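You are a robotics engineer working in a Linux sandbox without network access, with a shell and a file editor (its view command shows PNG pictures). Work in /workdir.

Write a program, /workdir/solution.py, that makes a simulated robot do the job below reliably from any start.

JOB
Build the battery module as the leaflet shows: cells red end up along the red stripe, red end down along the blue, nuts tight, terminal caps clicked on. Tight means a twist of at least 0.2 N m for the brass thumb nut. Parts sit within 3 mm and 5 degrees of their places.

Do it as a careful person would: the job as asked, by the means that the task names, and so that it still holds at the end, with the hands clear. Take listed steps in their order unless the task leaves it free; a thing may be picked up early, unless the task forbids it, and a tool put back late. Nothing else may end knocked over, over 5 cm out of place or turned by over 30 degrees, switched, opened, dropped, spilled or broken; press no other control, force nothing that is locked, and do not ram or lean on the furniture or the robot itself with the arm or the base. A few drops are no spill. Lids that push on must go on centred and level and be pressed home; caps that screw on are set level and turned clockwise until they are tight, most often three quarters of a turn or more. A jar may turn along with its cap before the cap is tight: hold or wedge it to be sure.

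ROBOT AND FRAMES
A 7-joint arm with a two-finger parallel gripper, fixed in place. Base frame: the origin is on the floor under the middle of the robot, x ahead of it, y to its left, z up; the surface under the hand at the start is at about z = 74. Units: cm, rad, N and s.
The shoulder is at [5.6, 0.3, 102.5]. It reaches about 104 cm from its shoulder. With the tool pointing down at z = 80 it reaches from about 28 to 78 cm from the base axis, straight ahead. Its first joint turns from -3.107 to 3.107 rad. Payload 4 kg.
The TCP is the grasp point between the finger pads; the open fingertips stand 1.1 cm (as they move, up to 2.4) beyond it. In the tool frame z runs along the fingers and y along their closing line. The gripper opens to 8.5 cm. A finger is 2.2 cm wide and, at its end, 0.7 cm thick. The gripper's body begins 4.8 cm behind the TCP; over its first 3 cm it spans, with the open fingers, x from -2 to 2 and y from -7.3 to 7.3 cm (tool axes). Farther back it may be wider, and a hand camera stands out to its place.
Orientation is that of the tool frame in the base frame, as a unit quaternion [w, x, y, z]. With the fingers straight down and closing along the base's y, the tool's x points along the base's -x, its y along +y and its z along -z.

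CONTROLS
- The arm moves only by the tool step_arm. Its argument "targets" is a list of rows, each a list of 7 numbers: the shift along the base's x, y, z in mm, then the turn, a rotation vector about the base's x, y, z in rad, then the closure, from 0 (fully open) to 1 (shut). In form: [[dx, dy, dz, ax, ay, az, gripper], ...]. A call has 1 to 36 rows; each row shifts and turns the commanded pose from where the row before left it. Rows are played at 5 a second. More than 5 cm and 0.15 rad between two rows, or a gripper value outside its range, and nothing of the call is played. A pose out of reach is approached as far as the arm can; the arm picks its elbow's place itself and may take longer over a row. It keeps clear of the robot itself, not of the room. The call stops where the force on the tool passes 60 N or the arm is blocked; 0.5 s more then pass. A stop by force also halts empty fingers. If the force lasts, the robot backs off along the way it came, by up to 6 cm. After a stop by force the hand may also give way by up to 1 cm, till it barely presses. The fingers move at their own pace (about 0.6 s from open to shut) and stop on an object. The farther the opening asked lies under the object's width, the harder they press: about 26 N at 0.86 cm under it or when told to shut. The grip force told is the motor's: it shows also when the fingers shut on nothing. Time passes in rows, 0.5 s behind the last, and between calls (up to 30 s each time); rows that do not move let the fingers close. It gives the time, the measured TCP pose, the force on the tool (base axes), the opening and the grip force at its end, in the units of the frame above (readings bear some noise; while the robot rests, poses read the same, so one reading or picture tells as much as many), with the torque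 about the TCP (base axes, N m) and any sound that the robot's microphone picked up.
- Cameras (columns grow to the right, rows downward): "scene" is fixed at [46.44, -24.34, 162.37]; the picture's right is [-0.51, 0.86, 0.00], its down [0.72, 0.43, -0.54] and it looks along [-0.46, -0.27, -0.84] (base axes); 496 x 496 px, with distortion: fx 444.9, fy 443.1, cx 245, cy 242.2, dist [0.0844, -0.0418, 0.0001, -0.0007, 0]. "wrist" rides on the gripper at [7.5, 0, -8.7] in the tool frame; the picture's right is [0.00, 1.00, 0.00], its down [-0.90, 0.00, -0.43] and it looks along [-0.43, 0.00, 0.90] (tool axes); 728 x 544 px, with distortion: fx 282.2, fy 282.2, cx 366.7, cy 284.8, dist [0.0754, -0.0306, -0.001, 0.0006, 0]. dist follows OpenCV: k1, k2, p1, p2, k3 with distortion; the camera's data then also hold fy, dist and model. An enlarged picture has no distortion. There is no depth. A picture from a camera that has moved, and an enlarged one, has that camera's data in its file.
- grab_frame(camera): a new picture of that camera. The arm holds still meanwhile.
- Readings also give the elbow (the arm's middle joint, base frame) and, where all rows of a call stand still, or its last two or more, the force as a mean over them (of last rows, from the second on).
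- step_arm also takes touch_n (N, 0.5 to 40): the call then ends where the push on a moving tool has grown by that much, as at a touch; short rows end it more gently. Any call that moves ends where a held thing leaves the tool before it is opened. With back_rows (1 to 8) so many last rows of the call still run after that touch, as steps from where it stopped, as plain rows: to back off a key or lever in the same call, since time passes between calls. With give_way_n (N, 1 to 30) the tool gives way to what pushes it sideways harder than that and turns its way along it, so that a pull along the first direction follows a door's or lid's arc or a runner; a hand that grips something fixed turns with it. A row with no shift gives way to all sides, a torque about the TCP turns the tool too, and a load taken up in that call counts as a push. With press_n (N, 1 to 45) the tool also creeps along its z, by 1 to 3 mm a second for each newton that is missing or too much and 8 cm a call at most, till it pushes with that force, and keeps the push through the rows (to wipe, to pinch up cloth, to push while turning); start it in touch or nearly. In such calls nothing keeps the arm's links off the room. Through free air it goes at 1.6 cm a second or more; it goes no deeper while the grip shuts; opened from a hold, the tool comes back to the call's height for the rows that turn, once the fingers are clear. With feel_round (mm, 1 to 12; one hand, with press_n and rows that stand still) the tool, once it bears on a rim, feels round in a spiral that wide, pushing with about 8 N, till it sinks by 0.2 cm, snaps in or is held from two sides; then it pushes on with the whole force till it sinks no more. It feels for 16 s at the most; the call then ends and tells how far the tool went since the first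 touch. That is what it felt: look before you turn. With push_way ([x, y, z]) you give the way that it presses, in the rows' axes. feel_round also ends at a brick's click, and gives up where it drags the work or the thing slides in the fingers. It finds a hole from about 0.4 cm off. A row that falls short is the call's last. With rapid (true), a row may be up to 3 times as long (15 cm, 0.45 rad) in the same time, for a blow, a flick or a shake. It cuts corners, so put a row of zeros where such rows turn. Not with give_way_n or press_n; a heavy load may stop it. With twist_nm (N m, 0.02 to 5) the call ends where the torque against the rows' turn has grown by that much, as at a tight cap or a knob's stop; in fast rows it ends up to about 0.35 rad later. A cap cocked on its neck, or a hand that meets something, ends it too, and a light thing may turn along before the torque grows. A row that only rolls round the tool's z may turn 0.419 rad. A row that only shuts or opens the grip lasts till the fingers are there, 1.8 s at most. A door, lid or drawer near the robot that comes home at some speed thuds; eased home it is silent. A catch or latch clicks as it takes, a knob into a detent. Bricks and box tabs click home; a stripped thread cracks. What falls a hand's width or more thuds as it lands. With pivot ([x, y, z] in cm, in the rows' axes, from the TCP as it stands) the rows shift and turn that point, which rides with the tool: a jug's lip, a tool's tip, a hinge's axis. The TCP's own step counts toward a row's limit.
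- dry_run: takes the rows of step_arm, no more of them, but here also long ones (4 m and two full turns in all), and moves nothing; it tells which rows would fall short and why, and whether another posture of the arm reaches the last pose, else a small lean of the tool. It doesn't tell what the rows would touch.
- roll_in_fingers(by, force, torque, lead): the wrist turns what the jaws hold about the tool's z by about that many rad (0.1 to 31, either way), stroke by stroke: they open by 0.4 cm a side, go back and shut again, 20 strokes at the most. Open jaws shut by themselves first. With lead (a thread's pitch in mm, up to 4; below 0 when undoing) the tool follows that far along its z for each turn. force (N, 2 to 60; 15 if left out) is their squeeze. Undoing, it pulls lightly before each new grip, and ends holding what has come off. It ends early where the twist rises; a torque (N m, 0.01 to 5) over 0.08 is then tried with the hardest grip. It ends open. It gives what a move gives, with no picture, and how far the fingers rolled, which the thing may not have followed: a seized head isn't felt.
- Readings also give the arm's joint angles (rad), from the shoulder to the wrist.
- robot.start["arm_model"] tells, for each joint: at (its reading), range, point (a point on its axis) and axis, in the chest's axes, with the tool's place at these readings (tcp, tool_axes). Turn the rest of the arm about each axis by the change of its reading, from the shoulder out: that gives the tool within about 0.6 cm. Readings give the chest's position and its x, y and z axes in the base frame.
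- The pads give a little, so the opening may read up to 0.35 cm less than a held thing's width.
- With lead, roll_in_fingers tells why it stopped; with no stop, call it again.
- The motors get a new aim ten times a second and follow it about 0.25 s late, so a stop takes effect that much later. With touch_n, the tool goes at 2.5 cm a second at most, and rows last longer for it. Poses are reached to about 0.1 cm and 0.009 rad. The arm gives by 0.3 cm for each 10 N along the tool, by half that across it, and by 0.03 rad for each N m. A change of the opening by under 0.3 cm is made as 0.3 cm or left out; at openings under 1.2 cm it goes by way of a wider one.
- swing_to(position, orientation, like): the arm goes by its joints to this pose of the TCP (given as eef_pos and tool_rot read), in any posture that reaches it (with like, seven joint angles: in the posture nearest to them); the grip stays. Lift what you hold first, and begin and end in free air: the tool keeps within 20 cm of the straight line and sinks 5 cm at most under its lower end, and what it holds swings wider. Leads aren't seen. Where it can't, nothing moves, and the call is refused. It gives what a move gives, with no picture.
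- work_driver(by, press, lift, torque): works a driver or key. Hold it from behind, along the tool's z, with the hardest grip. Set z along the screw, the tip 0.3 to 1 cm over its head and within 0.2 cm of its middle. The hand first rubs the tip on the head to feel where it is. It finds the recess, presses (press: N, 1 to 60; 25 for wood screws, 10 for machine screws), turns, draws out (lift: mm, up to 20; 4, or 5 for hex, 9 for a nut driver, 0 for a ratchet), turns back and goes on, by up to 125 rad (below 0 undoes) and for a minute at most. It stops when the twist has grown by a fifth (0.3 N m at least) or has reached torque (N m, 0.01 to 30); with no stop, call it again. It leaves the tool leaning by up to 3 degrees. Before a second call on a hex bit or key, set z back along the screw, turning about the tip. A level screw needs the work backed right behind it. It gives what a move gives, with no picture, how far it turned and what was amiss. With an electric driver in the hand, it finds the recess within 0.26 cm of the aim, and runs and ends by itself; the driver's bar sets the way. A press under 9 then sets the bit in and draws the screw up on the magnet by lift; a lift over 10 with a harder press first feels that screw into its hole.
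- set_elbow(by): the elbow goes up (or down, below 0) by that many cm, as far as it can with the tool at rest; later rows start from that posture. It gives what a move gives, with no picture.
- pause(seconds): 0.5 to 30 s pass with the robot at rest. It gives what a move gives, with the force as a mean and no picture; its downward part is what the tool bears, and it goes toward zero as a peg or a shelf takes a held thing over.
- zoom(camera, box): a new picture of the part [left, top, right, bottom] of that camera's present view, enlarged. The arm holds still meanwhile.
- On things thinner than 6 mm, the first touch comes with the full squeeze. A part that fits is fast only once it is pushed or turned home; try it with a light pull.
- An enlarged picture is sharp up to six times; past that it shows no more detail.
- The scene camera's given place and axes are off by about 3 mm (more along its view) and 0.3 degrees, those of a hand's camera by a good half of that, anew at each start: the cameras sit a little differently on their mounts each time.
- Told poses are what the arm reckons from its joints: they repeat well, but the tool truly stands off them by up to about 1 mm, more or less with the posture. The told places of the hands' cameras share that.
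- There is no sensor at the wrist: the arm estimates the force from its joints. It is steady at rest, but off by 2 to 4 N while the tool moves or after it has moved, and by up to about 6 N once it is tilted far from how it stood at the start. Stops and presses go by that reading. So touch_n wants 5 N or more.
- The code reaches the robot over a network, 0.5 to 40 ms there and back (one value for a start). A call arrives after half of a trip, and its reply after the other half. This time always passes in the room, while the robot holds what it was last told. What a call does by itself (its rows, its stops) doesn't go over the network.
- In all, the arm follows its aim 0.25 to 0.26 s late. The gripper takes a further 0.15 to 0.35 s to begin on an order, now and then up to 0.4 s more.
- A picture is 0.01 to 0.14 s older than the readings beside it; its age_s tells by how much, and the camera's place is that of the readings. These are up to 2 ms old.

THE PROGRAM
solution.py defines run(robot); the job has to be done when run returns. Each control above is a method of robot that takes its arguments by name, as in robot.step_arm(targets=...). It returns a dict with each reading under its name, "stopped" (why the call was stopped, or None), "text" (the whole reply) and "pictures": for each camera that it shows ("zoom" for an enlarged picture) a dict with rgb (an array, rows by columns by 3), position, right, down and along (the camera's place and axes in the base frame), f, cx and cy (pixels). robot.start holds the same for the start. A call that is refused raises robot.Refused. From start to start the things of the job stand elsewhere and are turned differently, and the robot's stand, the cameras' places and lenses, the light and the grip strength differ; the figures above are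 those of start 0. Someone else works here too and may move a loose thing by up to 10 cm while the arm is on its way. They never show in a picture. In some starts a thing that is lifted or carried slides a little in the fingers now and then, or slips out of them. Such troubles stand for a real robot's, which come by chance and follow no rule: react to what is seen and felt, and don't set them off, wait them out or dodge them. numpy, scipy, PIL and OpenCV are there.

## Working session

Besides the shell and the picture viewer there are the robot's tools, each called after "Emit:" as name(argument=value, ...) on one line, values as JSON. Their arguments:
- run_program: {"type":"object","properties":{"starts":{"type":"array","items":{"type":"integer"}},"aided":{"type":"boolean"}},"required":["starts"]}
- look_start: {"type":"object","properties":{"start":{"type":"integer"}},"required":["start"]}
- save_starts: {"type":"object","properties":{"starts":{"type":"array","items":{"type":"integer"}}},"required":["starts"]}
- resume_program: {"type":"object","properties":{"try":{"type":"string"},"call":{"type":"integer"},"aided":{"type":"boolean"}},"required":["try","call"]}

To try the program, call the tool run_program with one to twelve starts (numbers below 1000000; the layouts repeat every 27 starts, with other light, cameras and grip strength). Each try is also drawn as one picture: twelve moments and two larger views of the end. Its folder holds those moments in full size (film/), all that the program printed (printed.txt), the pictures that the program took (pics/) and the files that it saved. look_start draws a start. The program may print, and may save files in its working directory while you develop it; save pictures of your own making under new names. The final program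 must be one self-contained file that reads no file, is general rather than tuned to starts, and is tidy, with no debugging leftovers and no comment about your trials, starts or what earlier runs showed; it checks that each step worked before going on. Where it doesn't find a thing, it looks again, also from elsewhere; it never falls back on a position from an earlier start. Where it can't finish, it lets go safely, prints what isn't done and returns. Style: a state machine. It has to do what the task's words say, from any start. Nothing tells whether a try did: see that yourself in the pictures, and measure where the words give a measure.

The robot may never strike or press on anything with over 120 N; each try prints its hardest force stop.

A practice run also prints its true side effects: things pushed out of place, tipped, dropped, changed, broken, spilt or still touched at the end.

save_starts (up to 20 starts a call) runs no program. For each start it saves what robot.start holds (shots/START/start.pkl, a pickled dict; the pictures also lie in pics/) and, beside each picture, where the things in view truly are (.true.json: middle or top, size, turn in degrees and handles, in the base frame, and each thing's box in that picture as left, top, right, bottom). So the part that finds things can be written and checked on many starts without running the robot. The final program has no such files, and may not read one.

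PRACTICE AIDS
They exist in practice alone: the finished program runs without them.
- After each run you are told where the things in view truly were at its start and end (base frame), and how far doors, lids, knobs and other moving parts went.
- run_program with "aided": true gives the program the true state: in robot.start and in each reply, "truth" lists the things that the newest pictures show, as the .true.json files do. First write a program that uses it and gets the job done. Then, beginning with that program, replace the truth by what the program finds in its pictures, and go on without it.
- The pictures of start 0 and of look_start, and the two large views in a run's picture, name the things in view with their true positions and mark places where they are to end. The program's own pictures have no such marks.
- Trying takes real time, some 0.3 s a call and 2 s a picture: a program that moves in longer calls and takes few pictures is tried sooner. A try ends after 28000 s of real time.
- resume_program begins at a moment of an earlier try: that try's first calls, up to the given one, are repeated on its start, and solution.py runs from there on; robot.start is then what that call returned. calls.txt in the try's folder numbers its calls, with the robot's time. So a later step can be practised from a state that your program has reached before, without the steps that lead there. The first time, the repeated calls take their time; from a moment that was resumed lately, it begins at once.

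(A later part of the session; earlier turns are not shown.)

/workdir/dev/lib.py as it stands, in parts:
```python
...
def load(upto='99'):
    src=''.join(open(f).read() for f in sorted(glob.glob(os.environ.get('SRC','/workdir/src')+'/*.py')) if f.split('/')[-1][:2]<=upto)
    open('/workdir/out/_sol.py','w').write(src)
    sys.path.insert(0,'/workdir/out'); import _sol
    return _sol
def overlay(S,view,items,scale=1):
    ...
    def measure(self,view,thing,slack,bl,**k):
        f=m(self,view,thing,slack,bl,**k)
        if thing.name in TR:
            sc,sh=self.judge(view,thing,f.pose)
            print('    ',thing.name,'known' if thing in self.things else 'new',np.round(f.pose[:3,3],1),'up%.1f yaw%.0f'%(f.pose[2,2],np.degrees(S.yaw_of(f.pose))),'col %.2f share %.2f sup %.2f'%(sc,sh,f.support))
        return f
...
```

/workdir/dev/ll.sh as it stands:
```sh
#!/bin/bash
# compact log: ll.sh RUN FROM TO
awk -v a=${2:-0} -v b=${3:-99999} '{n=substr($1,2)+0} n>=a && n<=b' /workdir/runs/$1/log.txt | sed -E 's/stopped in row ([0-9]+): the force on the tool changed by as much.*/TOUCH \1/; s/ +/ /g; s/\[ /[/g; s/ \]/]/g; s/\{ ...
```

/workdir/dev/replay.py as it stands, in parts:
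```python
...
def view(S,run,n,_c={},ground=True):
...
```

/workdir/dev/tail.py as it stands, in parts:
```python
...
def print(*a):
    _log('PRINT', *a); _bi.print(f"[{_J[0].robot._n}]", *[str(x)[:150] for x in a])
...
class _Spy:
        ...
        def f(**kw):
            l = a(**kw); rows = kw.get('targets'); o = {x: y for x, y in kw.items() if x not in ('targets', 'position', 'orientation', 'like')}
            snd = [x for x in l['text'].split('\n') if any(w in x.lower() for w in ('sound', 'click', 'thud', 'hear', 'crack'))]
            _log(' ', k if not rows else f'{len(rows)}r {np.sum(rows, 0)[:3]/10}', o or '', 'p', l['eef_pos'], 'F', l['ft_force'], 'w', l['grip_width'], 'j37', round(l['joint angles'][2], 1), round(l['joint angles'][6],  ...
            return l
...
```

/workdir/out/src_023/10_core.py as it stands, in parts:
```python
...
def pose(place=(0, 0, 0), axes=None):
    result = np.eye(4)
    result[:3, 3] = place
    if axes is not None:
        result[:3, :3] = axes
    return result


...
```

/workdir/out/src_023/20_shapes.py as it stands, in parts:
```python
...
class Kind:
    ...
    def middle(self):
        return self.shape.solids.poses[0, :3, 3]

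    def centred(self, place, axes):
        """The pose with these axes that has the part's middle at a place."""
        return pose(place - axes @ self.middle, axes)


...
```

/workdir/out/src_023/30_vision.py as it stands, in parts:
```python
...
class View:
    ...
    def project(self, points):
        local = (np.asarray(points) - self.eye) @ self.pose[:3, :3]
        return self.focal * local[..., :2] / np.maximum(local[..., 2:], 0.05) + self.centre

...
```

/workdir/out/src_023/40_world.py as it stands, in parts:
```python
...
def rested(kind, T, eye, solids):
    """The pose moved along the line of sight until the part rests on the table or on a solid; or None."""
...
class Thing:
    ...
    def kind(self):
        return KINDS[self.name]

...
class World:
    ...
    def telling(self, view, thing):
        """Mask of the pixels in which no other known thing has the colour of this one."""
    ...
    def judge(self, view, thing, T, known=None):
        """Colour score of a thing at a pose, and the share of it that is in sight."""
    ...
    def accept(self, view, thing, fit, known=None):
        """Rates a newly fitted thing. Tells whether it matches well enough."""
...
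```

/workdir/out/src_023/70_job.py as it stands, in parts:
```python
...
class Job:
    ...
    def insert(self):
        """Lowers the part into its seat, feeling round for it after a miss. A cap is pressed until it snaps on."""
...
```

```bash
cd /workdir && cat src/30_vision.py
```

```text
# ---------------------------------------------------------------- pictures

NEUTRAL = (0.0, 0.0, 130.0)     # colour cast toward red and toward blue, and the table's brightness


def colour_maps(rgb, valid, balance):
    """For each colour name, how well each pixel matches it (0 to 1).

    The table's teal serves as the reference for colour cast and brightness; where little of it
    shows, the given balance does. Overexposed pixels match every colour that may have burnt out.
    """
    red, green, blue = np.moveaxis(cv2.GaussianBlur(rgb, (0, 0), 0.6) + 6, -1, 0)
    burnt_red, burnt = ramp(red, 250, 257), ramp(np.minimum(red, green), 250, 257)
    warm, cold = np.log(red / green), np.log(blue / green)
    table = valid & (np.abs(warm + 0.3) < 0.15) & (np.abs(cold + 0.02) < 0.12) & (green > 60)
    level = balance[2]
    if table.mean() > 0.15:
        balance = np.median(warm[table]) + 0.28, np.median(cold[table]) + 0.015, np.median(green[table])
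        share, total = (cv2.resize(cv2.GaussianBlur(image[::4, ::4].astype(np.float32), (0, 0), 7), green.shape[::-1])
                        for image in (table, table * green))
        level = (total + 0.02 * balance[2]) / (share + 0.02)
    warm, cold = warm - balance[0], cold - balance[1]
    light = np.log(green / level)
    grey = ramp(warm, -0.19, -0.11) * ramp(warm, 0.25, 0.15) * ramp(cold, -0.2, -0.12) * ramp(cold, 0.16, 0.09)
    teal = ramp(warm, -0.1, -0.17) * ramp(warm, -0.75, -0.6) * ramp(cold, -0.17, -0.1) * ramp(cold, 0.12, 0.06)
    maps = {
        'table': teal * ramp(light, -0.9, -0.55) * ramp(light, 0.45, 0.3),
        'green': ramp(cold, -0.08, -0.17) * ramp(warm, -0.1, -0.22),
        'red': ramp(warm, 0.12, 0.3) * ramp(cold + 0.2 * warm, -0.25, -0.12),
        'orange': ramp(warm + 0.15 * (burnt_red - burnt), 0.1, 0.22) * ramp(cold + 0.2 * warm, -0.08, -0.2),
        'yellow': ramp(cold, -0.08, -0.15) * ramp(warm + 0.4 * cold, 0.12, 0.04) * ramp(warm, -0.2, -0.1),
        'blue': ramp(cold, 0.03, 0.09),
        'dark': np.maximum(grey * ramp(light, -0.05, -0.25), ramp(light, -0.4, -0.65) * ramp(warm, 0.3, 0.2)
                           * ramp(np.abs(cold), 0.25, 0.15)),
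        'metal': np.maximum(grey * ramp(light, -0.6, -0.35), ramp(light, 0.25, 0.4) * ramp(cold, -0.16, -0.1)),
        'paper': ramp(warm, -0.09, -0.03) * ramp(light, -0.15, 0.1),
    }
    maps['brass'] = maps['yellow'] * ramp(cold, -0.38, -0.5)
    maps['yellow'] = np.maximum(maps['yellow'], burnt)
    for name in ('metal', 'paper'):
        maps[name] = np.maximum(maps[name], burnt * ramp(cold, -0.2, -0.12))
    maps['ground'] = np.maximum(maps['table'], maps['blue'] * ramp(cold, 0.5, 0.4))
    maps['cell'] = np.maximum(maps['green'], maps['red'])
    maps['bar'] = np.maximum(maps['metal'], ramp(warm, 0.0, 0.08) * ramp(cold + 0.2 * warm, 0.05, 0.0))
    return Colours(maps, warmth=warm - cold, balance=balance)


class Colours(dict):
    """Colour maps that also answer to names like 'not red' and 'metal or blue'."""

    def __missing__(self, name):
        if name.startswith('not '):
            self[name] = 1 - self[name[4:]]
        else:
            first, second = name.split(' or ')
            self[name] = np.maximum(self[first], self[second])
        return self[name]


class View:
    """A picture without distortion, and the pose of its camera."""

    def __init__(self, picture, correction=np.eye(4), hand=Solids(), balance=NEUTRAL):
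        rgb = np.asarray(picture['rgb'], np.float32)
        self.height, self.width = rgb.shape[:2]
        self.focal, self.centre = float(picture['f']), np.array([picture['cx'], picture['cy']], float)
        self.valid = np.ones(rgb.shape[:2], bool)
        if 'dist' in picture:
            lens, ideal = (np.array([[self.focal, 0, self.centre[0]], [0, fy, self.centre[1]], [0, 0, 1]])
                           for fy in (picture['fy'], self.focal))
            u, v = cv2.initUndistortRectifyMap(lens, np.array(picture['dist'], float), None, ideal,
                                               (self.width, self.height), cv2.CV_32FC1)
            rgb = np.clip(cv2.remap(rgb, u, v, cv2.INTER_CUBIC, borderMode=cv2.BORDER_REPLICATE), 0, 255)
            self.valid = (u > 0) & (v > 0) & (u < self.width - 1) & (v < self.height - 1)
        left, _, right = np.linalg.svd(np.column_stack([picture[k] for k in ('right', 'down', 'along')]))
        self.told = pose(picture['position'], left @ right)
        self.pose = self.told @ correction
        self.hand, self.balance = hand, balance
        self.rgb = rgb
        self.smooth = cv2.GaussianBlur(rgb, (0, 0), 0.7)

    @property
    def eye(self):
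        return self.pose[:3, 3]

    def colours(self):
        return colour_maps(self.rgb, self.valid, self.balance)

    def clear(self):
        """Mask of the pixels that show something other than the hand."""
        v, u = np.mgrid[1.5:self.height + 1.5:4, 1.5:self.width + 1.5:4]
        ends = self.eye + 40 * self.rays(np.c_[u.ravel(), v.ravel()])
        hidden = self.hand.crossed(self.eye, ends, 0.15).reshape(u.shape)
        return self.valid & ~hidden.repeat(4, 0).repeat(4, 1)[:self.height, :self.width]

    def axes_toward(self, point):
        """Axes whose z runs along the line of sight to a point."""
        return turn(shortest_turn(self.pose[:3, 2], point - self.eye)) @ self.pose[:3, :3]

    def project(self, points):
        local = (np.asarray(points) - self.eye) @ self.pose[:3, :3]
        return self.focal * local[..., :2] / np.maximum(local[..., 2:], 0.05) + self.centre

    def rays(self, pixels):
        return unit(np.c_[(pixels - self.centre) / self.focal, np.ones(len(pixels))] @ self.pose[:3, :3].T)

    def on_plane(self, pixels, z):
        rays = self.rays(pixels)
        return self.eye + rays * (z - self.eye[2]) / np.minimum(rays[:, 2:], -0.05)

    def lookup(self, image, pixels):
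        """Values of an image at the pixels; zero outside the picture."""
        u, v = np.moveaxis(np.rint(pixels).astype(int), -1, 0)
        inside = (u >= 1) & (v >= 1) & (u < self.width - 1) & (v < self.height - 1)
        return image[v * inside, u * inside] * inside

    def sharpness(self, point):
        """Pixels per cm of the table's plane at a point."""
        return self.focal * abs(self.eye[2] - point[2]) / distance(self.eye, point) ** 2

    def fill(self, mask, corners, value):
        """Paints the outline of a convex body into a mask."""
        if np.max((corners - self.eye) @ self.pose[:3, 2]) > 1:
            pixels = np.clip(self.project(corners), -20000, 20000).astype(np.int32)
            cv2.fillConvexPoly(mask, cv2.convexHull(pixels), int(value))

    def cover(self, solids, grow=0.0):
        """Mask of the pixels that the solids cover."""
        mask = np.zeros((self.height, self.width), np.uint8)
        for corners in solids.hulls(grow):
            self.fill(mask, corners, 1)
        return mask > 0


# ---------------------------------------------------------------- finding by colour

def colour_score(view, shape, poses, known, hue=None, blockers=None):
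    """How well the shape's colours match at each pose (0 to 1), and the share that is in sight.

    Pixels outside the mask known speak neither for nor against a pose, nor does metal that mirrors the
    table. With a hue, the part may lie on anything: its first patch has to show that hue, and its
    surroundings must not. With blockers, the part's own spots count wherever those do not hide them.
    """
    poses = np.reshape(poses, (-1, 4, 4))
    spots, (shiny, normals) = shape.spots, shape.mirrors
    own = np.concatenate([[not beside] * len(points) for _, points, beside in shape.patches])
    telling = own & np.concatenate([['not ' not in colour] * len(points) for colour, points, _ in shape.patches])
    scores, shares = [], []
    for batch in np.array_split(poses, len(poses) // 2000 + 1):
        middle = batch[:, :3, :3] @ spots.mean(0) + batch[:, :3, 3]
        toward_eye, up = np.einsum('hji,hj->hi', batch[:, :3, :3], unit(view.eye - middle)), batch[:, 2, :3]
        mirrors_table = 2 * (toward_eye @ normals.T) * (up @ normals.T) < (toward_eye * up).sum(1, keepdims=True)
        shown = shape.sight[np.argmax(toward_eye @ DIRECTIONS.T, axis=1)] & ~(shiny & mirrors_table)
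        places = spots @ batch[:, :3, :3].transpose(0, 2, 1) + batch[:, None, :3, 3]
        pixels = view.project(places)
        seen = view.lookup(known, pixels)
        if blockers is not None:
            hidden = (blockers + view.hand).crossed(places.reshape(-1, 3), view.eye).reshape(seen.shape)
            seen = np.where(own, view.lookup(view.valid, pixels) & ~hidden, seen)
        seen &= shown
        logs, weights, first = 0.0, 1e-6, 0
        for colour, points, beside in shape.patches:
            if hue and (beside or not first):
                colour = 'not ' * beside + hue
            part = slice(first, first + len(points))
            first += len(points)
            count, hidden = seen[:, part].sum(1), (shown[:, part] & ~seen[:, part]).sum(1)
            matched = (view.lookup(view.colours[colour], pixels[:, part]) * seen[:, part]).sum(1)
            weight = np.minimum(count + 0.3 * hidden, 4) / 4
            logs = logs + weight * np.log(0.03 + (matched + 0.15 * hidden + 0.05) / (count + 0.3 * hidden + 0.1))
            weights = weights + weight
        scores.append(np.exp(logs / weights) * (shown[:, telling].sum(1) >= 4))
        shares.append(seen[:, telling].sum(1) / np.maximum(shown[:, telling].sum(1), 4))
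    return np.concatenate(scores), np.concatenate(shares)


def nudged(T, deltas, pivot, axes):
    """The pose after each delta: a shift and a turn about the pivot, both in the given axes."""
    deltas = np.reshape(deltas, (-1, 6))
    turns = turn(deltas[:, 3:] @ axes.T)
    poses = np.tile(np.eye(4), (len(deltas), 1, 1))
    poses[:, :3, :3] = turns @ T[:3, :3]
    poses[:, :3, 3] = turns @ (T[:3, 3] - pivot) + pivot + deltas[:, :3] @ axes.T
    return poses


RANDOM = np.random.default_rng(1)


def climb(view, shape, T, sigma, known, hue=None, axes=np.eye(3)):
    """Improves a pose's colour score by a shrinking random search."""
    pivot = carry(T, shape.spots.mean(0))
    mean, sigma = np.zeros(6), np.array(sigma, float)
    for _ in range(4):
        deltas = mean + sigma * RANDOM.standard_normal((150, 6))
        scores, _ = colour_score(view, shape, nudged(T, deltas, pivot, axes), known, hue)
        best = deltas[np.argsort(-scores)[:15]]
        mean, sigma = best.mean(0), best.std(0) + 0.15 * sigma
    return nudged(T, mean, pivot, axes)[0]


def seed_places(view, mask, heights, pitch):
    """Where the pixels of a mask lie on planes at these heights, thinned out and shuffled."""
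    v, u = np.nonzero(mask)
    places = np.vstack([view.on_plane(np.c_[u, v], z)[:, :2] for z in heights])
    return RANDOM.permutation(np.unique(np.rint(places / pitch), axis=0) * pitch)


def proposals(view, kind, rest, region, known, most):
    """The best-scoring places of a kind of part in one resting pose, within a region of the picture."""
    colour, heights = kind.seed
    span = kind.span if abs(rest[2, 2]) > 0.9 else 2 * np.pi
    yaws = np.arange(0, span, 0.12 if kind.radius > 2 else 0.25) if span else [0.0]
    seeds = region & (view.colours[colour] > 0.5)
    places = seed_places(view, seeds, TABLE + np.array(heights), kind.pitch)[:60000 // len(yaws)]
    if not len(places):
        return []
    middle = carry(rest, kind.shape.spots.mean(0)) * (kind.radius < 2) * (1, 1, 0)
    poses = np.repeat([at(z=TABLE, yaw=yaw) @ shifted(rest, -middle) for yaw in yaws], len(places), axis=0)
    places = np.tile(places, (len(yaws), 1))
    poses[:, :2, 3] += places
    scores, _ = colour_score(view, kind.shape, poses, known)
    sigma, found = (kind.pitch, kind.pitch, 0, 0, 0, 0.08 if span else 0), []
    while len(found) < most and scores.max() > 0.45:
        best = np.argmax(scores)
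        found.append(climb(view, kind.shape, poses[best], sigma, known))
        scores[np.linalg.norm(places - places[best], axis=1) < max(1.5, 0.7 * kind.radius)] = 0
    return found


def stray_proposals(view, kind, hue, solids, region, known, most, variety):
    """The best-scoring poses of a part that may lie in any attitude, on the table or on the solids.

    With variety, several attitudes are proposed for the same place.
    """
    places = seed_places(view, region & known & (view.colours[hue] > 0.5), [TABLE], kind.pitch)[:1200]
    if not len(places):
        return []
    feet = np.c_[places, np.full(len(places), TABLE)]
    slopes, heights = (view.eye - feet) / (view.eye[2] - TABLE), np.arange(0, 12, 0.25)
    gaps = np.minimum(solids.gap(feet[:, None] + slopes[:, None] * heights[:, None], 1.5), heights)
    middle, halves = kind.middle, kind.shape.solids.halves[0]
    free = (gaps >= halves.min() - 0.1) & (np.minimum.accumulate(gaps[:, ::-1], axis=1)[:, ::-1] >= 0)
    rays, levels = np.nonzero(free[:, 1:] & ~free[:, :-1])
    if not len(rays):
        return []
    count = min(50000, 1000 * len(rays))
    pick = RANDOM.integers(len(rays), size=count)
    angles = RANDOM.normal(0, (10, 0.25, 0.35), (count, 3)) + np.outer(RANDOM.integers(4, size=count), UP * np.pi / 2)
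    poses = np.tile(np.eye(4), (count, 1, 1))
    poses[:, :3, :3] = Rotation.from_euler('ZYX', angles).as_matrix()
    drop = -(poses[:, 2, :3] @ (np.vstack(kind.shape.solids.hulls()) - middle).T).min(1)
    height = np.maximum(heights[levels[pick] + 1] + RANDOM.random(count) * (drop - halves.min()), drop)
    middles = feet[rays[pick]] + slopes[rays[pick]] * height[:, None]
    poses[:, :3, 3] = middles - poses[:, :3, :3] @ middle
    scores, _ = colour_score(view, kind.shape, poses, known, hue)
    sigma, found = np.array([0.7 * kind.pitch] * 2 + [0.3] + [0.25 / halves.max() ** 0.5] * 3), []
    while len(found) < most and scores.max() > 0.5:
        best = np.argmax(scores)
        found.append(climb(view, kind.shape, poses[best], sigma, known, hue, view.axes_toward(middles[best])))
        near = np.linalg.norm(middles - middles[best], axis=1) < max(1.2, 0.5 * halves.max())
        agreement = (poses[:, :3, :3] * poses[best, :3, :3]).sum(1)[:, 0 if kind.span else 2:]
        scores[near & (agreement.min(1) > (0.9 if variety else -2))] = 0
    return found


# ---------------------------------------------------------------- measuring by edges

@dataclass
class Fit:
    pose: np.ndarray
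    support: float = 0.0        # share of the edges in sight that lie on an edge of the picture
    share: float = 0.0          # share of the edges that are in sight
    weight: float = 0.0         # how many those are
    matches: tuple = ()         # points of the shape, their pixels, normals and weights

    @property
    def plain(self):
        """Whether the edges alone leave no doubt."""
        return self.support > 0.7 and self.weight > 100


def edges_in_sight(view, shape, T, blockers):
    edges = shape.edges_from(carry(inverse(T), view.eye))
    edges = edges[~shape.solids.moved(T).crossed(carry(T, edges[:, :3]), view.eye)]
    points = carry(T, edges[:, :3])
    seen = view.lookup(view.valid, view.project(points)) & ~(blockers + view.hand).crossed(points, view.eye)
    return edges[seen], edges[seen, 6].sum() / max(edges[:, 6].sum(), 1e-6)


def edge_profiles(view, pixels, normals, reach):
    """Strength of the picture's edges across each model edge, at offsets up to reach."""
    step = max(0.5, reach / 24)
    lag = max(1, int(round(0.75 / step)))
    offsets = np.arange(-int(reach / step) - lag, int(reach / step) + lag + 1) * step
    lines = pixels[:, None] + offsets[:, None] * normals[:, None]
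    along = normals[:, None, ::-1] * (1, -1)
    colours = np.mean([cv2.remap(view.smooth, (lines + k * along).astype(np.float32), None, cv2.INTER_LINEAR,
                                 borderMode=cv2.BORDER_REPLICATE) for k in (-1.5, 0, 1.5)], axis=0)
    change = np.linalg.norm(colours[:, 2 * lag:] - colours[:, :-2 * lag], axis=2)
    level = colours.mean((1, 2))[:, None]
    return offsets[lag:-lag], change / (level + 40)


def edge_peaks(offsets, strength):
    """Offset and merit (0 to 1) of every peak in the profiles."""
    before, here, after = strength[:, :-2], strength[:, 1:-1], strength[:, 2:]
    part = 0.5 * (before - after) / np.minimum(before - 2 * here + after, -1e-9)
    merit = here ** 2 / (here ** 2 + 0.07 ** 2) * (here >= before) * (here > after)
    merit *= np.sqrt(here / (strength.max(1, keepdims=True) + 1e-9))
    return offsets[1:-1] + np.clip(part, -1, 1) * (offsets[1] - offsets[0]), merit


def best_jump(offsets, strength, slopes, weights, sigma):
    """The delta that brings most edges onto edges of the picture, by a shrinking random search."""
    merit = (strength ** 2 / (strength ** 2 + 0.2 ** 2)).astype(np.float32)
    step, rows = offsets[1] - offsets[0], np.arange(len(strength))
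    mean, scatter = np.zeros(6), sigma.copy()
    for count, blur in ((1500, 2.5), (500, 2.0), (300, 1.2), (200, 0.8)):
        soft = cv2.GaussianBlur(merit, (15, 1), blur)
        deltas = mean + scatter * RANDOM.standard_normal((count, 6))
        columns = np.clip(np.rint((deltas @ slopes.T - offsets[0]) / step).astype(int), 0, len(offsets) - 1)
        scores = soft[rows, columns] @ weights / weights.sum() - 0.002 * ((deltas / sigma) ** 2).sum(1)
        best = deltas[np.argsort(-scores)[:8]]
        mean, scatter = best[:3].mean(0), 0.7 * best.std(0) + 0.1 * scatter
    return mean


def fit_edges(view, shape, start, sigma, blockers=Solids(), pivot=None, axes=np.eye(3)):
    """Fits a shape's edges to the picture. sigma tells how uncertain the start is in each delta."""
    sigma = np.maximum(sigma, 1e-4)
    pivot = carry(start, shape.edges[:, :3].mean(0)) if pivot is None else pivot
    delta = np.zeros(6)
    for reach in (None, 7.0, 4.0, 3.0):
        T = nudged(start, delta, pivot, axes)[0]
        edges, share = edges_in_sight(view, shape, T, blockers)
        if len(edges) < 12:
            return Fit(start)
        points, weights = carry(T, edges[:, :3]), edges[:, 6]
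        pixels = view.project(points)
        normals = unit(view.project(points + 0.01 * edges[:, 3:6] @ T[:3, :3].T) - pixels)[:, ::-1] * (-1, 1)
        probes = nudged(start, delta + 1e-3 * np.eye(6), pivot, axes)
        slopes = np.column_stack([((view.project(carry(probe, edges[:, :3])) - pixels) * normals).sum(1) * 1e3
                                  for probe in probes])
        if reach is None:
            reach = 2.5 * np.percentile(np.linalg.norm(slopes * sigma, axis=1), 80)
            if reach > 3:
                delta = best_jump(*edge_profiles(view, pixels, normals, min(reach + 2, 150)), slopes, weights, sigma)
            continue
        peaks, merit = edge_peaks(*edge_profiles(view, pixels, normals, reach))
        step = np.zeros(6)
        for width in np.linspace(reach / 2.5, reach / 4, 4):
            belief = merit * np.exp(-0.5 * ((peaks - (slopes @ step)[:, None]) / width) ** 2)
            total = belief.sum(1)
            aim, trust = (belief * peaks).sum(1) / (total + 1e-9), weights * total / (total + 0.15)
            weighted = slopes * (trust * min(1.0, 40 / weights.sum()) / 0.2)[:, None]
            step = np.linalg.solve(weighted.T @ slopes + np.diag(sigma ** -2.0), weighted.T @ aim - delta / sigma ** 2)
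        delta = delta + step
    near = (merit * (np.abs(peaks - (slopes @ step)[:, None]) < 1.3)).max(1)
    return Fit(nudged(start, delta, pivot, axes)[0], float(near @ weights / weights.sum()), share, weights.sum(),
               (edges[:, :3], pixels + aim[:, None] * normals, normals, trust))


def calibrate(views, fits):
    """The wrist camera's offset from its told place, and the pose of the standing thing that all views show.

    The arm stands a little off its reckoning in each view, which is solved for as well.
    """
    start = at(*fits[0].pose[:2, 3], TABLE, yaw_of(fits[0].pose))
    sigma = np.array([(0.2, 0.2, 0.35, 0.003, 0.003, 0.003), (5, 5, 0.02, 0.002, 0.002, 1),
                      *[(0.04, 0.04, 0.04, 0.001, 0.001, 0.0015)] * len(views)])

    def unpack(x):
        camera, thing, *arm = x.reshape(sigma.shape) * sigma
        return pose(camera[:3], turn(camera[3:])), nudged(start, [thing, *(thing + arm)], start[:3, 3], np.eye(3))

    def misfit(x):
        correction, (_, *seen) = unpack(x)
        errors = [x]
        for view, fit, T in zip(views, fits, seen):
            points, pixels, normals, trust = fit.matches
            view.pose = view.told @ correction
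            errors.append(((view.project(carry(T, points)) - pixels) * normals).sum(1) * np.sqrt(trust) * 0.6)
        return np.concatenate(errors)

    correction, (T, *_) = unpack(least_squares(misfit, np.zeros(sigma.size)).x)
    return correction, T
```

```bash
cd /workdir && cat dev/lib.py dev/replay.py; cat > dev/t_nut.py <<'EOF'
import sys; sys.path.insert(0,'/workdir/dev')
from lib import *; import replay as R
S=load(); ims=[]
for a in sys.argv[1:]:
    r,n=a.split(':'); run='/workdir/runs/'+r
    v,w,s=R.view(S,run,int(n)); th=[t for t in w.things if t.name=='nut' and not t.sure][0]; w.things.remove(th)
    solids=w.solids(); known=w.telling(v,th)
    for lab,T in (('up',S.UPRIGHT),('down',S.RED_END_DOWN)):
        T=S.rested(th.kind,th.kind.centred(th.middle,T[:3,:3]),v.eye,solids)
        t=S.Thing('nut',T,askew=True,sure=False); t.pose=w.measure(v,t,0.4,solids).pose; f=w.measure(v,t,0.3,solids,False); ok=w.accept(v,t,f,known)
        print(a,lab,t.middle.round(2),t.pose[:3,2].round(2),'sup %.2f w %.0f merit %.2f col %.2f'%(f.support,f.weight,t.merit,w.judge(v,t,t.pose,known)[0]),ok)
        im=overlay(S,v,[('',t.kind.shape,t.pose)]); c=v.project(t.middle).astype(int); ims.append(cv2.resize(im[c[1]-90:c[1]+90,c[0]-90:c[0]+90],(450,450),interpolation=cv2.INTER_CUBIC))
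cv2.imwrite('/workdir/out/m.png',np.vstack([np.hstack(ims[i:i+2]) for i in range(0,len(ims),2)])[...,::-1])
EOF
python dev/t_nut.py 023_start85:361 023_start85:380
```

```text
import glob,sys,types,pickle,time,os
import numpy as np, cv2
def load(upto='99'):
    src=''.join(open(f).read() for f in sorted(glob.glob(os.environ.get('SRC','/workdir/src')+'/*.py')) if f.split('/')[-1][:2]<=upto)
    open('/workdir/out/_sol.py','w').write(src)
    sys.path.insert(0,'/workdir/out'); import _sol
    return _sol
def overlay(S,view,items,scale=1):
    im=np.ascontiguousarray(view.rgb.astype(np.uint8))
    im[~view.clear]=(im[~view.clear]*0.5+(60,0,60)).astype(np.uint8)
    if scale!=1: im=cv2.resize(im,None,fx=scale,fy=scale,interpolation=cv2.INTER_CUBIC)
    for label,shape,T in items:
        e,_=S.edges_in_sight(view,shape,T,S.Solids())
        uv=(view.project(S.carry(T,e[:,:3]))+.5)*scale-.5
        for u,v in uv: cv2.circle(im,(int(round(u*16)),int(round(v*16))),9,(255,0,255),-1,cv2.LINE_AA,4)
        if len(uv) and label: cv2.putText(im,label,(int(uv[:,0].min()),int(uv[:,1].min())-2),0,0.35,(255,255,0),1,cv2.LINE_AA)
    return im
def hand(S,l):
    T=S.pose(l['p'],l['R']); return S.hand_in_sight(l['w']).moved(T)
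def sub(f,a,b):
    f='/workdir/src/'+f if '/' not in f else f
    s=open(f).read(); assert s.count(a)==1,(f,s.count(a),a); open(f,'w').write(s.replace(a,b))
def between(f,a,b,new):
    f='/workdir/src/'+f if '/' not in f else f
    s=open(f).read(); assert s.count(a)==1,(f,s.count(a),a); i=s.index(a); j=s.index(b,i+1) if b else len(s)
    open(f,'w').write(s[:i]+new+s[j:])
def trace(S):
    W=S.World; m=W.measure
    def measure(self,view,thing,slack,bl,**k):
        f=m(self,view,thing,slack,bl,**k)
        if thing.name in TR:
            sc,sh=self.judge(view,thing,f.pose)
            print('    ',thing.name,'known' if thing in self.things else 'new',np.round(f.pose[:3,3],1),'up%.1f yaw%.0f'%(f.pose[2,2],np.degrees(S.yaw_of(f.pose))),'col %.2f share %.2f sup %.2f'%(sc,sh,f.support))
        return f
    W.measure=measure
import os
TR=os.environ.get('TR','').split(',')
import pickle,json,glob,numpy as np
from PIL import Image
def states(run):
    f=open(f'{run}/state.pkl','rb'); out={}
    while True:
        try: s=pickle.load(f)
        except EOFError: return out
        out[s['n']]=s
def pics(run):
    """call number (as in the log) -> picture file stem"""
    st=sorted(states(run)); fs=sorted((f for f in glob.glob(f'{run}/pics/*.json') if not f.split('/')[-1].startswith('000')),key=lambda f:int(f.split('/')[-1].split('_')[0]))
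    fs=fs[-len(st):] if len(fs)>=len(st) else fs
    return {n:f[:-5] for n,f in zip(st,fs)}
def view(S,run,n,_c={},ground=True):
    if run not in _c: _c[run]=(states(run),pics(run))
    st,ps=_c[run]; s=st[n]; p=json.load(open(ps[n]+'.json')); p['rgb']=np.array(Image.open(ps[n]+'.png').convert('RGB'))
    v=S.View(p,s['corr'],S.hand_in_sight(s['w']).moved(s['tool']),s.get('balance',S.NEUTRAL))
    w=S.World(); w.astray={k:[h if isinstance(h,tuple) else (h,.4) for h in v] for k,v in s.get('astray',{}).items()}; w.things=[S.Thing(a,T,wa,m,sh,0,*f) for (a,T,m,wa,sh),f in zip(s['things'],s.get('flags',[(False,True)]*99))]; w.mounted=[S.Thing(a,T) for a,T in s['mounted']]
    if ground:
        key=(run,'g')
        if key not in _c:
            g=S.Ground()
            for m in sorted(st)[:8]:
                vv,ww,_=view(S,run,m,ground=False)
                if vv.focal<400: g.update(vv,ww.solids())
            _c[key]=g
        import copy; w.ground=copy.deepcopy(_c[key])
        prev=[m for m in st if m<n][-1:]
        for m in prev:
            vv,ww,_=view(S,run,m,ground=False)
            if vv.focal<400: w.ground.update(vv,sum((t.solids for t in ww.things if t.sure),S.Solids()))
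    if s['held']: w.held=S.Thing(s['held'],s['tool']@s['in_hand'])
    return v,w,s
def job(S,snap):
    s=pickle.load(open(snap,'rb')); j=S.Job.__new__(S.Job); j.world=w=S.World(); j.arm=type('A',(),dict(pose=S.pose(axes=S.pointing_down(0)))); j.planner=S.Planner(w,j.arm)
    w.things=[S.Thing(**t) for t in s['things']]; w.mounted=[S.Thing(**t) for t in s['mounted']]; w.astray=s.get('astray',{})
    j.ready=True; j.steps=[x for x in S.leaflet_steps(w.one('base').pose) if x.label in s['left']]
    g=w.ground; un=lambda k: np.unpackbits(s[k])[:g.bare.size].reshape(g.bare.shape)>0
    if 'top' in s:
        g.bare=un('bare'); top=un('top'); g.inland=g.depths(top); g.beyond=g.depths(~top&(np.linalg.norm(g.grid[...,:2]-S.SHOULDER[:2],axis=2)>S.OWN_SPACE))
    else:
        run=snap.rsplit('/',1)[0]
        for n in sorted(states(run))[:3]: g.update(view(S,run,n)[0],w.solids())
    return j
023_start85:361 up [ 35.3  -42.95  74.8 ] [0.05 0.05 1.  ] sup 0.76 w 76 merit 2.09 col 1.03 True
023_start85:361 down [ 35.33 -42.96  74.58] [ 0.02 -0.05 -1.  ] sup 0.59 w 78 merit 1.92 col 1.03 True
023_start85:380 up [ 34.9  -34.96  74.91] [-0.01 -0.01  1.  ] sup 0.50 w 83 merit 1.65 col 0.85 True
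023_start85:380 down [ 34.79 -35.05  74.47] [-0.01 -0.01 -1.  ] sup 0.74 w 88 merit 1.81 col 0.77 True
```

View /workdir/out/m.png

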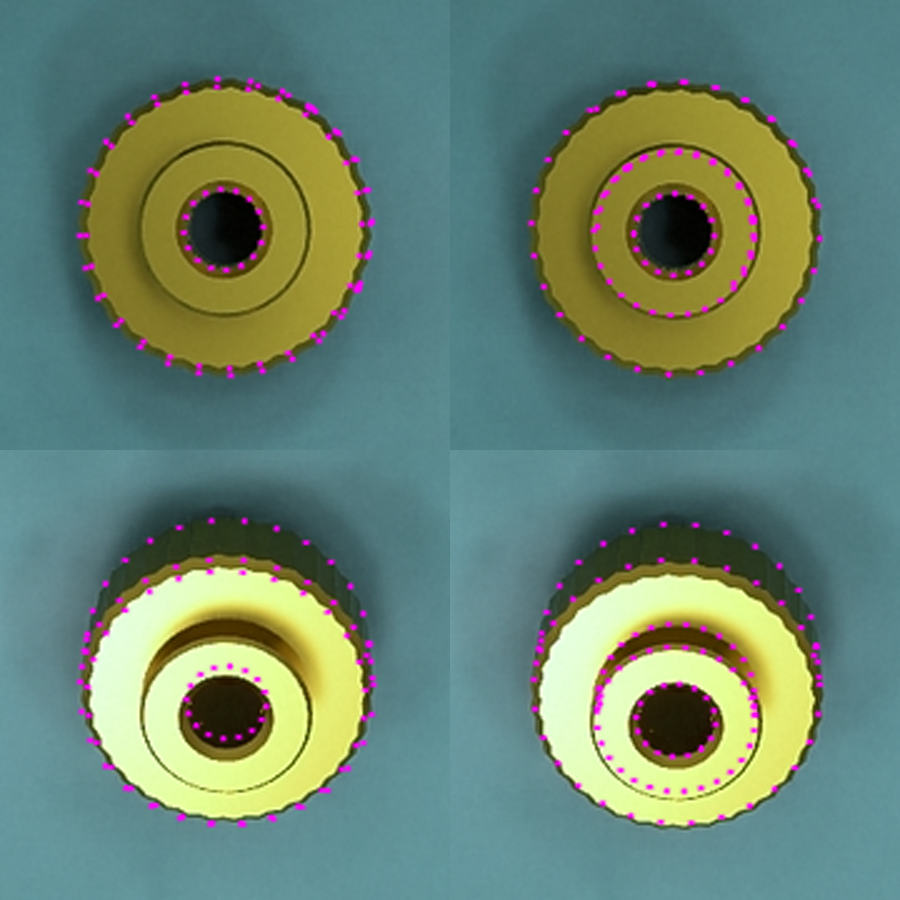

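```bash
cd /workdir && W=230 dev/ll.sh 023_start91 262 305
```

```text
[262 483s] update 262 0.9s gone ['bar[-12.6 -100.]'] new ['bar[3.7 -67.4]'] missing {}
[262 483s] STATE approach upper frame
[262 483s] STATE take upper frame
[262 483s] plan frame mounts cost 2.02 w 1.7 open 3.1 z [0.05 -0.13 -0.99] way [0. 0. 1.] c [0. 0. 2.2]
[263 483s] 3r [0.173 0.159 -1.772] p [18.38, -72.64, 83.0] F [0.0, 1.5, -1.7] w 3.15 j37 0.2 0.8 
[264 486s] 9r [0.005 -0.02 -4.486] T9 p [18.34, -72.66, 78.52] F [1.2, 2.0, -0.1] w 3.15 j37 0.2 0.8 
[265 489s] fit 265 frame sup 0.94 sh 0.83 d [0.009 0.013 -0.008] r [-0. 0.003 0.001] at [18.428 -73.033 74.749]
[266 489s] 2r [0. 0. 0.] p [18.34, -72.66, 78.48] F [2.3, 1.9, 0.0] w 1.76 j37 0.2 0.8 
[267 490s] 3r [0. 0. 3.5] p [18.38, -72.63, 82.02] F [-0.2, 0.9, -3.0] w 1.76 j37 0.2 0.8 
[267 491s] STATE bring upper frame
[268 491s] 11r [18.959 14.619 7.322] p [37.3, -58.07, 89.35] F [-0.4, -0.6, -1.6] w 1.76 j37 0.2 0.4 
[268 494s] INJECT drop frame at [37.3 -58.07 89.35] 11 14
[269 494s] 3r [2.66 3.176 -0.401] p [40.0, -54.86, 88.97] F [0.7, 1.8, -2.4] w 3.19 j37 0.2 0.4 
[269 495s] PRINT Setback in bring: injected drop
[269 495s] STATE recover upper frame
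[270 495s] 2r [0. 0. 0.] p [39.99, -54.87, 88.96] F [0.7, 1.7, -2.4] w 8.53 j37 0.2 0.4 
[271 497s] update 271 4.0s gone [] new ['frame[49.1 -61.2]'] missing {} frame[49.1 -61.2 76.7]?z[0.04 0.13 0.99]m2.29
[271 497s] STATE choose upper frame
[271 497s] STATE examine upper frame
[272 497s] 4r [5.015 0.101 4.908] p [44.99, -54.73, 93.83] F [0.7, 0.8, -1.7] w 8.53 j37 0.2 0.1 
[273 503s] update 273 4.1s frame[49. -61.5 76.7]?z[0. -0.01 1.]m2.30
[274 503s] pinpoint 274 8.3s frame ['[48.96 -61.46 76.7] askew True z[-0. 0. -1.] x[0.61 0.79 -0.] merit 2.31 sup 0.88']
[274 503s] STATE choose upper frame
[274 503s] STATE choose_grip upper frame
[274 503s] STATE approach upper frame
[275 503s] 4r [3.672 -6.369 -9.041] p [48.7, -61.2, 84.83] F [1.3, 1.0, -0.8] w 8.53 j37 0.2 0.2 
[276 520s] update 276 1.2s frame[49. -61.5 76.7]Az[-0. 0. -1.]m2.34
[276 520s] STATE approach upper frame
[276 520s] STATE take upper frame
[276 520s] plan frame to [50. -23. 77.1] side [0. 0. 1.] cost 13.43 w 1.7 open 3.1 z [0.19 -0.24 -0.95] way [0. 0. 1.] c [0. 0. 1.9]
[277 520s] 4r [-0.012 0.043 -3.393] p [48.67, -61.08, 81.36] F [1.4, 2.4, -1.6] w 3.15 j37 0.2 0.2 
[278 526s] 9r [0.003 -0.017 -4.469] T9 p [48.7, -61.08, 79.71] F [1.4, 1.1, -0.3] w 3.15 j37 0.2 0.2 TOUCH 6
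[279 528s] 2r [0. 0. 4.5] p [48.63, -61.04, 84.15] F [1.1, 2.4, -1.4] w 3.15 j37 0.2 0.2 
[279 528s] PRINT Setback in take: the fingers met something on the way down
[279 528s] STATE recover upper frame
[280 528s] 2r [0. 0. 3.864] p [48.66, -61.01, 88.08] F [1.6, 0.0, -2.6] w 3.15 j37 0.2 0.2 
[281 530s] 2r [0. 0. 0.] p [48.66, -61.01, 88.06] F [1.5, -0.1, -2.6] w 8.48 j37 0.2 0.2 
[282 531s] update 282 3.8s frame[49. -61.5 76.7]A?z[-0. 0. -1.]m2.40
[282 531s] STATE choose upper frame
[282 531s] STATE examine upper frame
[283 531s] 12r [-14.415 6.781 -2.022] p [34.25, -54.21, 86.05] F [2.5, 1.1, 0.2] w 8.48 j37 -0.9 1.5 
[284 539s] update 284 4.3s gone ['bar[8.8 -56.4]'] new ['bar[94.1 -42.3]'] missing {} frame[49. -61.5 76.7]A?z[-0. 0. -1.]m2.40
[285 539s] pinpoint 285 10.0s frame ['[49.04 -61.58 76.6] askew True z[-0.01 0.01 -1.] x[0.61 0.79 0.] merit 2.14 sup 0.76']
[285 539s] STATE choose upper frame
[285 539s] STATE choose_grip upper frame
[285 539s] STATE approach upper frame
[286 539s] 17r [14.583 -6.919 -1.253] p [48.84, -61.16, 84.78] F [0.8, 2.1, -0.1] w 8.48 j37 0.4 -0.1 
[287 563s] update 287 1.3s frame[49. -61.6 76.6]Az[-0.01 0.01 -1.]m2.37
[287 563s] STATE approach upper frame
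[287 563s] STATE take upper frame
[287 563s] plan frame to [50. -23. 77.1] side [0. 0. 1.] cost 13.83 w 1.7 open 3.1 z [0.13 -0.28 -0.95] way [0. 0. 1.] c [0. 0. 1.9]
[288 563s] 4r [0. 0.002 -3.476] p [48.78, -61.2, 81.27] F [2.1, 1.6, 1.8] w 3.13 j37 0.3 -0.0 
[289 569s] 9r [0.03 0.022 -4.478] T9 p [49.08, -61.38, 79.68] F [1.8, 1.5, 1.2] w 3.13 j37 0.4 -0.0 TOUCH 7
[290 571s] 2r [0. 0. 4.5] p [49.04, -61.43, 84.13] F [0.3, 0.3, -0.9] w 3.13 j37 0.4 -0.0 
[290 572s] PRINT Setback in take: the fingers met something on the way down
[290 572s] STATE recover upper frame
[291 572s] 2r [0. 0. 3.893] p [49.05, -61.42, 88.09] F [1.5, 0.6, -1.8] w 3.13 j37 0.4 -0.0 
[292 572s] 2r [0. 0. 0.] p [49.05, -61.43, 88.04] F [1.6, 0.6, -0.9] w 8.53 j37 0.4 -0.0 
[293 574s] update 293 3.5s frame[49. -61.6 76.6]A?z[-0.01 0.01 -1.]m2.41
[293 574s] STATE choose upper frame
[293 574s] STATE examine upper frame
[294 574s] 17r [7.096 15.065 -2.133] p [56.2, -46.34, 85.96] F [2.0, -0.2, 0.6] w 8.53 j37 1.1 -1.5 
[295 582s] update 295 3.9s gone ['bar[94.1 -42.3]'] new ['bar[8.7 -56.5]'] missing {} frame[49. -62. 76.6]A?z[0. -0.01 -1.]m2.42
[296 582s] pinpoint 296 9.3s frame ['[49.02 -61.94 76.62] askew True z[0. -0.01 -1.] x[0.61 0.8 -0.] merit 2.24 sup 0.81']
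[296 582s] STATE choose upper frame
[296 582s] STATE choose_grip upper frame
[296 582s] STATE approach upper frame
[297 582s] 29r [-7.579 -15.462 -1.154] p [48.55, -61.76, 84.75] F [1.2, 2.1, -1.4] w 8.53 j37 0.0 0.8 
[298 608s] update 298 1.1s frame[49. -61.9 76.6]Az[0. -0.01 -1.]m2.36
[298 608s] STATE approach upper frame
[298 608s] STATE take upper frame
[298 608s] plan frame to [50. -23. 77.1] side [0. 0. 1.] cost 13.65 w 1.7 open 3.1 z [0.29 -0.1 -0.95] way [0. 0. 1.] c [0. 0. 1.85]
[299 608s] 4r [0.026 -0.02 -3.437] p [48.53, -61.79, 81.33] F [2.3, 1.7, -2.0] w 3.09 j37 0.0 0.8 
[300 618s] 9r [0.036 -0.005 -4.496] T9 p [48.7, -61.88, 79.69] F [-0.1, 0.9, 0.1] w 3.09 j37 0.0 0.8 TOUCH 6
[301 620s] 2r [0. 0. 4.5] p [48.59, -61.78, 84.23] F [1.5, 0.4, -1.6] w 3.09 j37 0.0 0.8 
[301 621s] PRINT Setback in take: the fingers met something on the way down
[301 621s] STATE recover upper frame
[302 621s] 2r [0. 0. 3.89] p [48.6, -61.81, 88.06] F [3.4, -0.5, -1.3] w 3.09 j37 0.0 0.8 
[303 622s] 2r [0. 0. 0.] p [48.6, -61.82, 88.02] F [3.2, -0.7, -1.1] w 8.53 j37 0.0 0.8 
[304 623s] update 304 3.9s frame[49. -61.9 76.6]A?z[0. -0.01 -1.]m2.41
[304 623s] STATE choose upper frame
[304 623s] STATE examine upper frame
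[305 623s] 9r [-12.331 -0.925 2.347] p [36.29, -62.74, 90.4] F [1.4, 1.9, 1.8] w 8.53 j37 -0.3 1.6 
```

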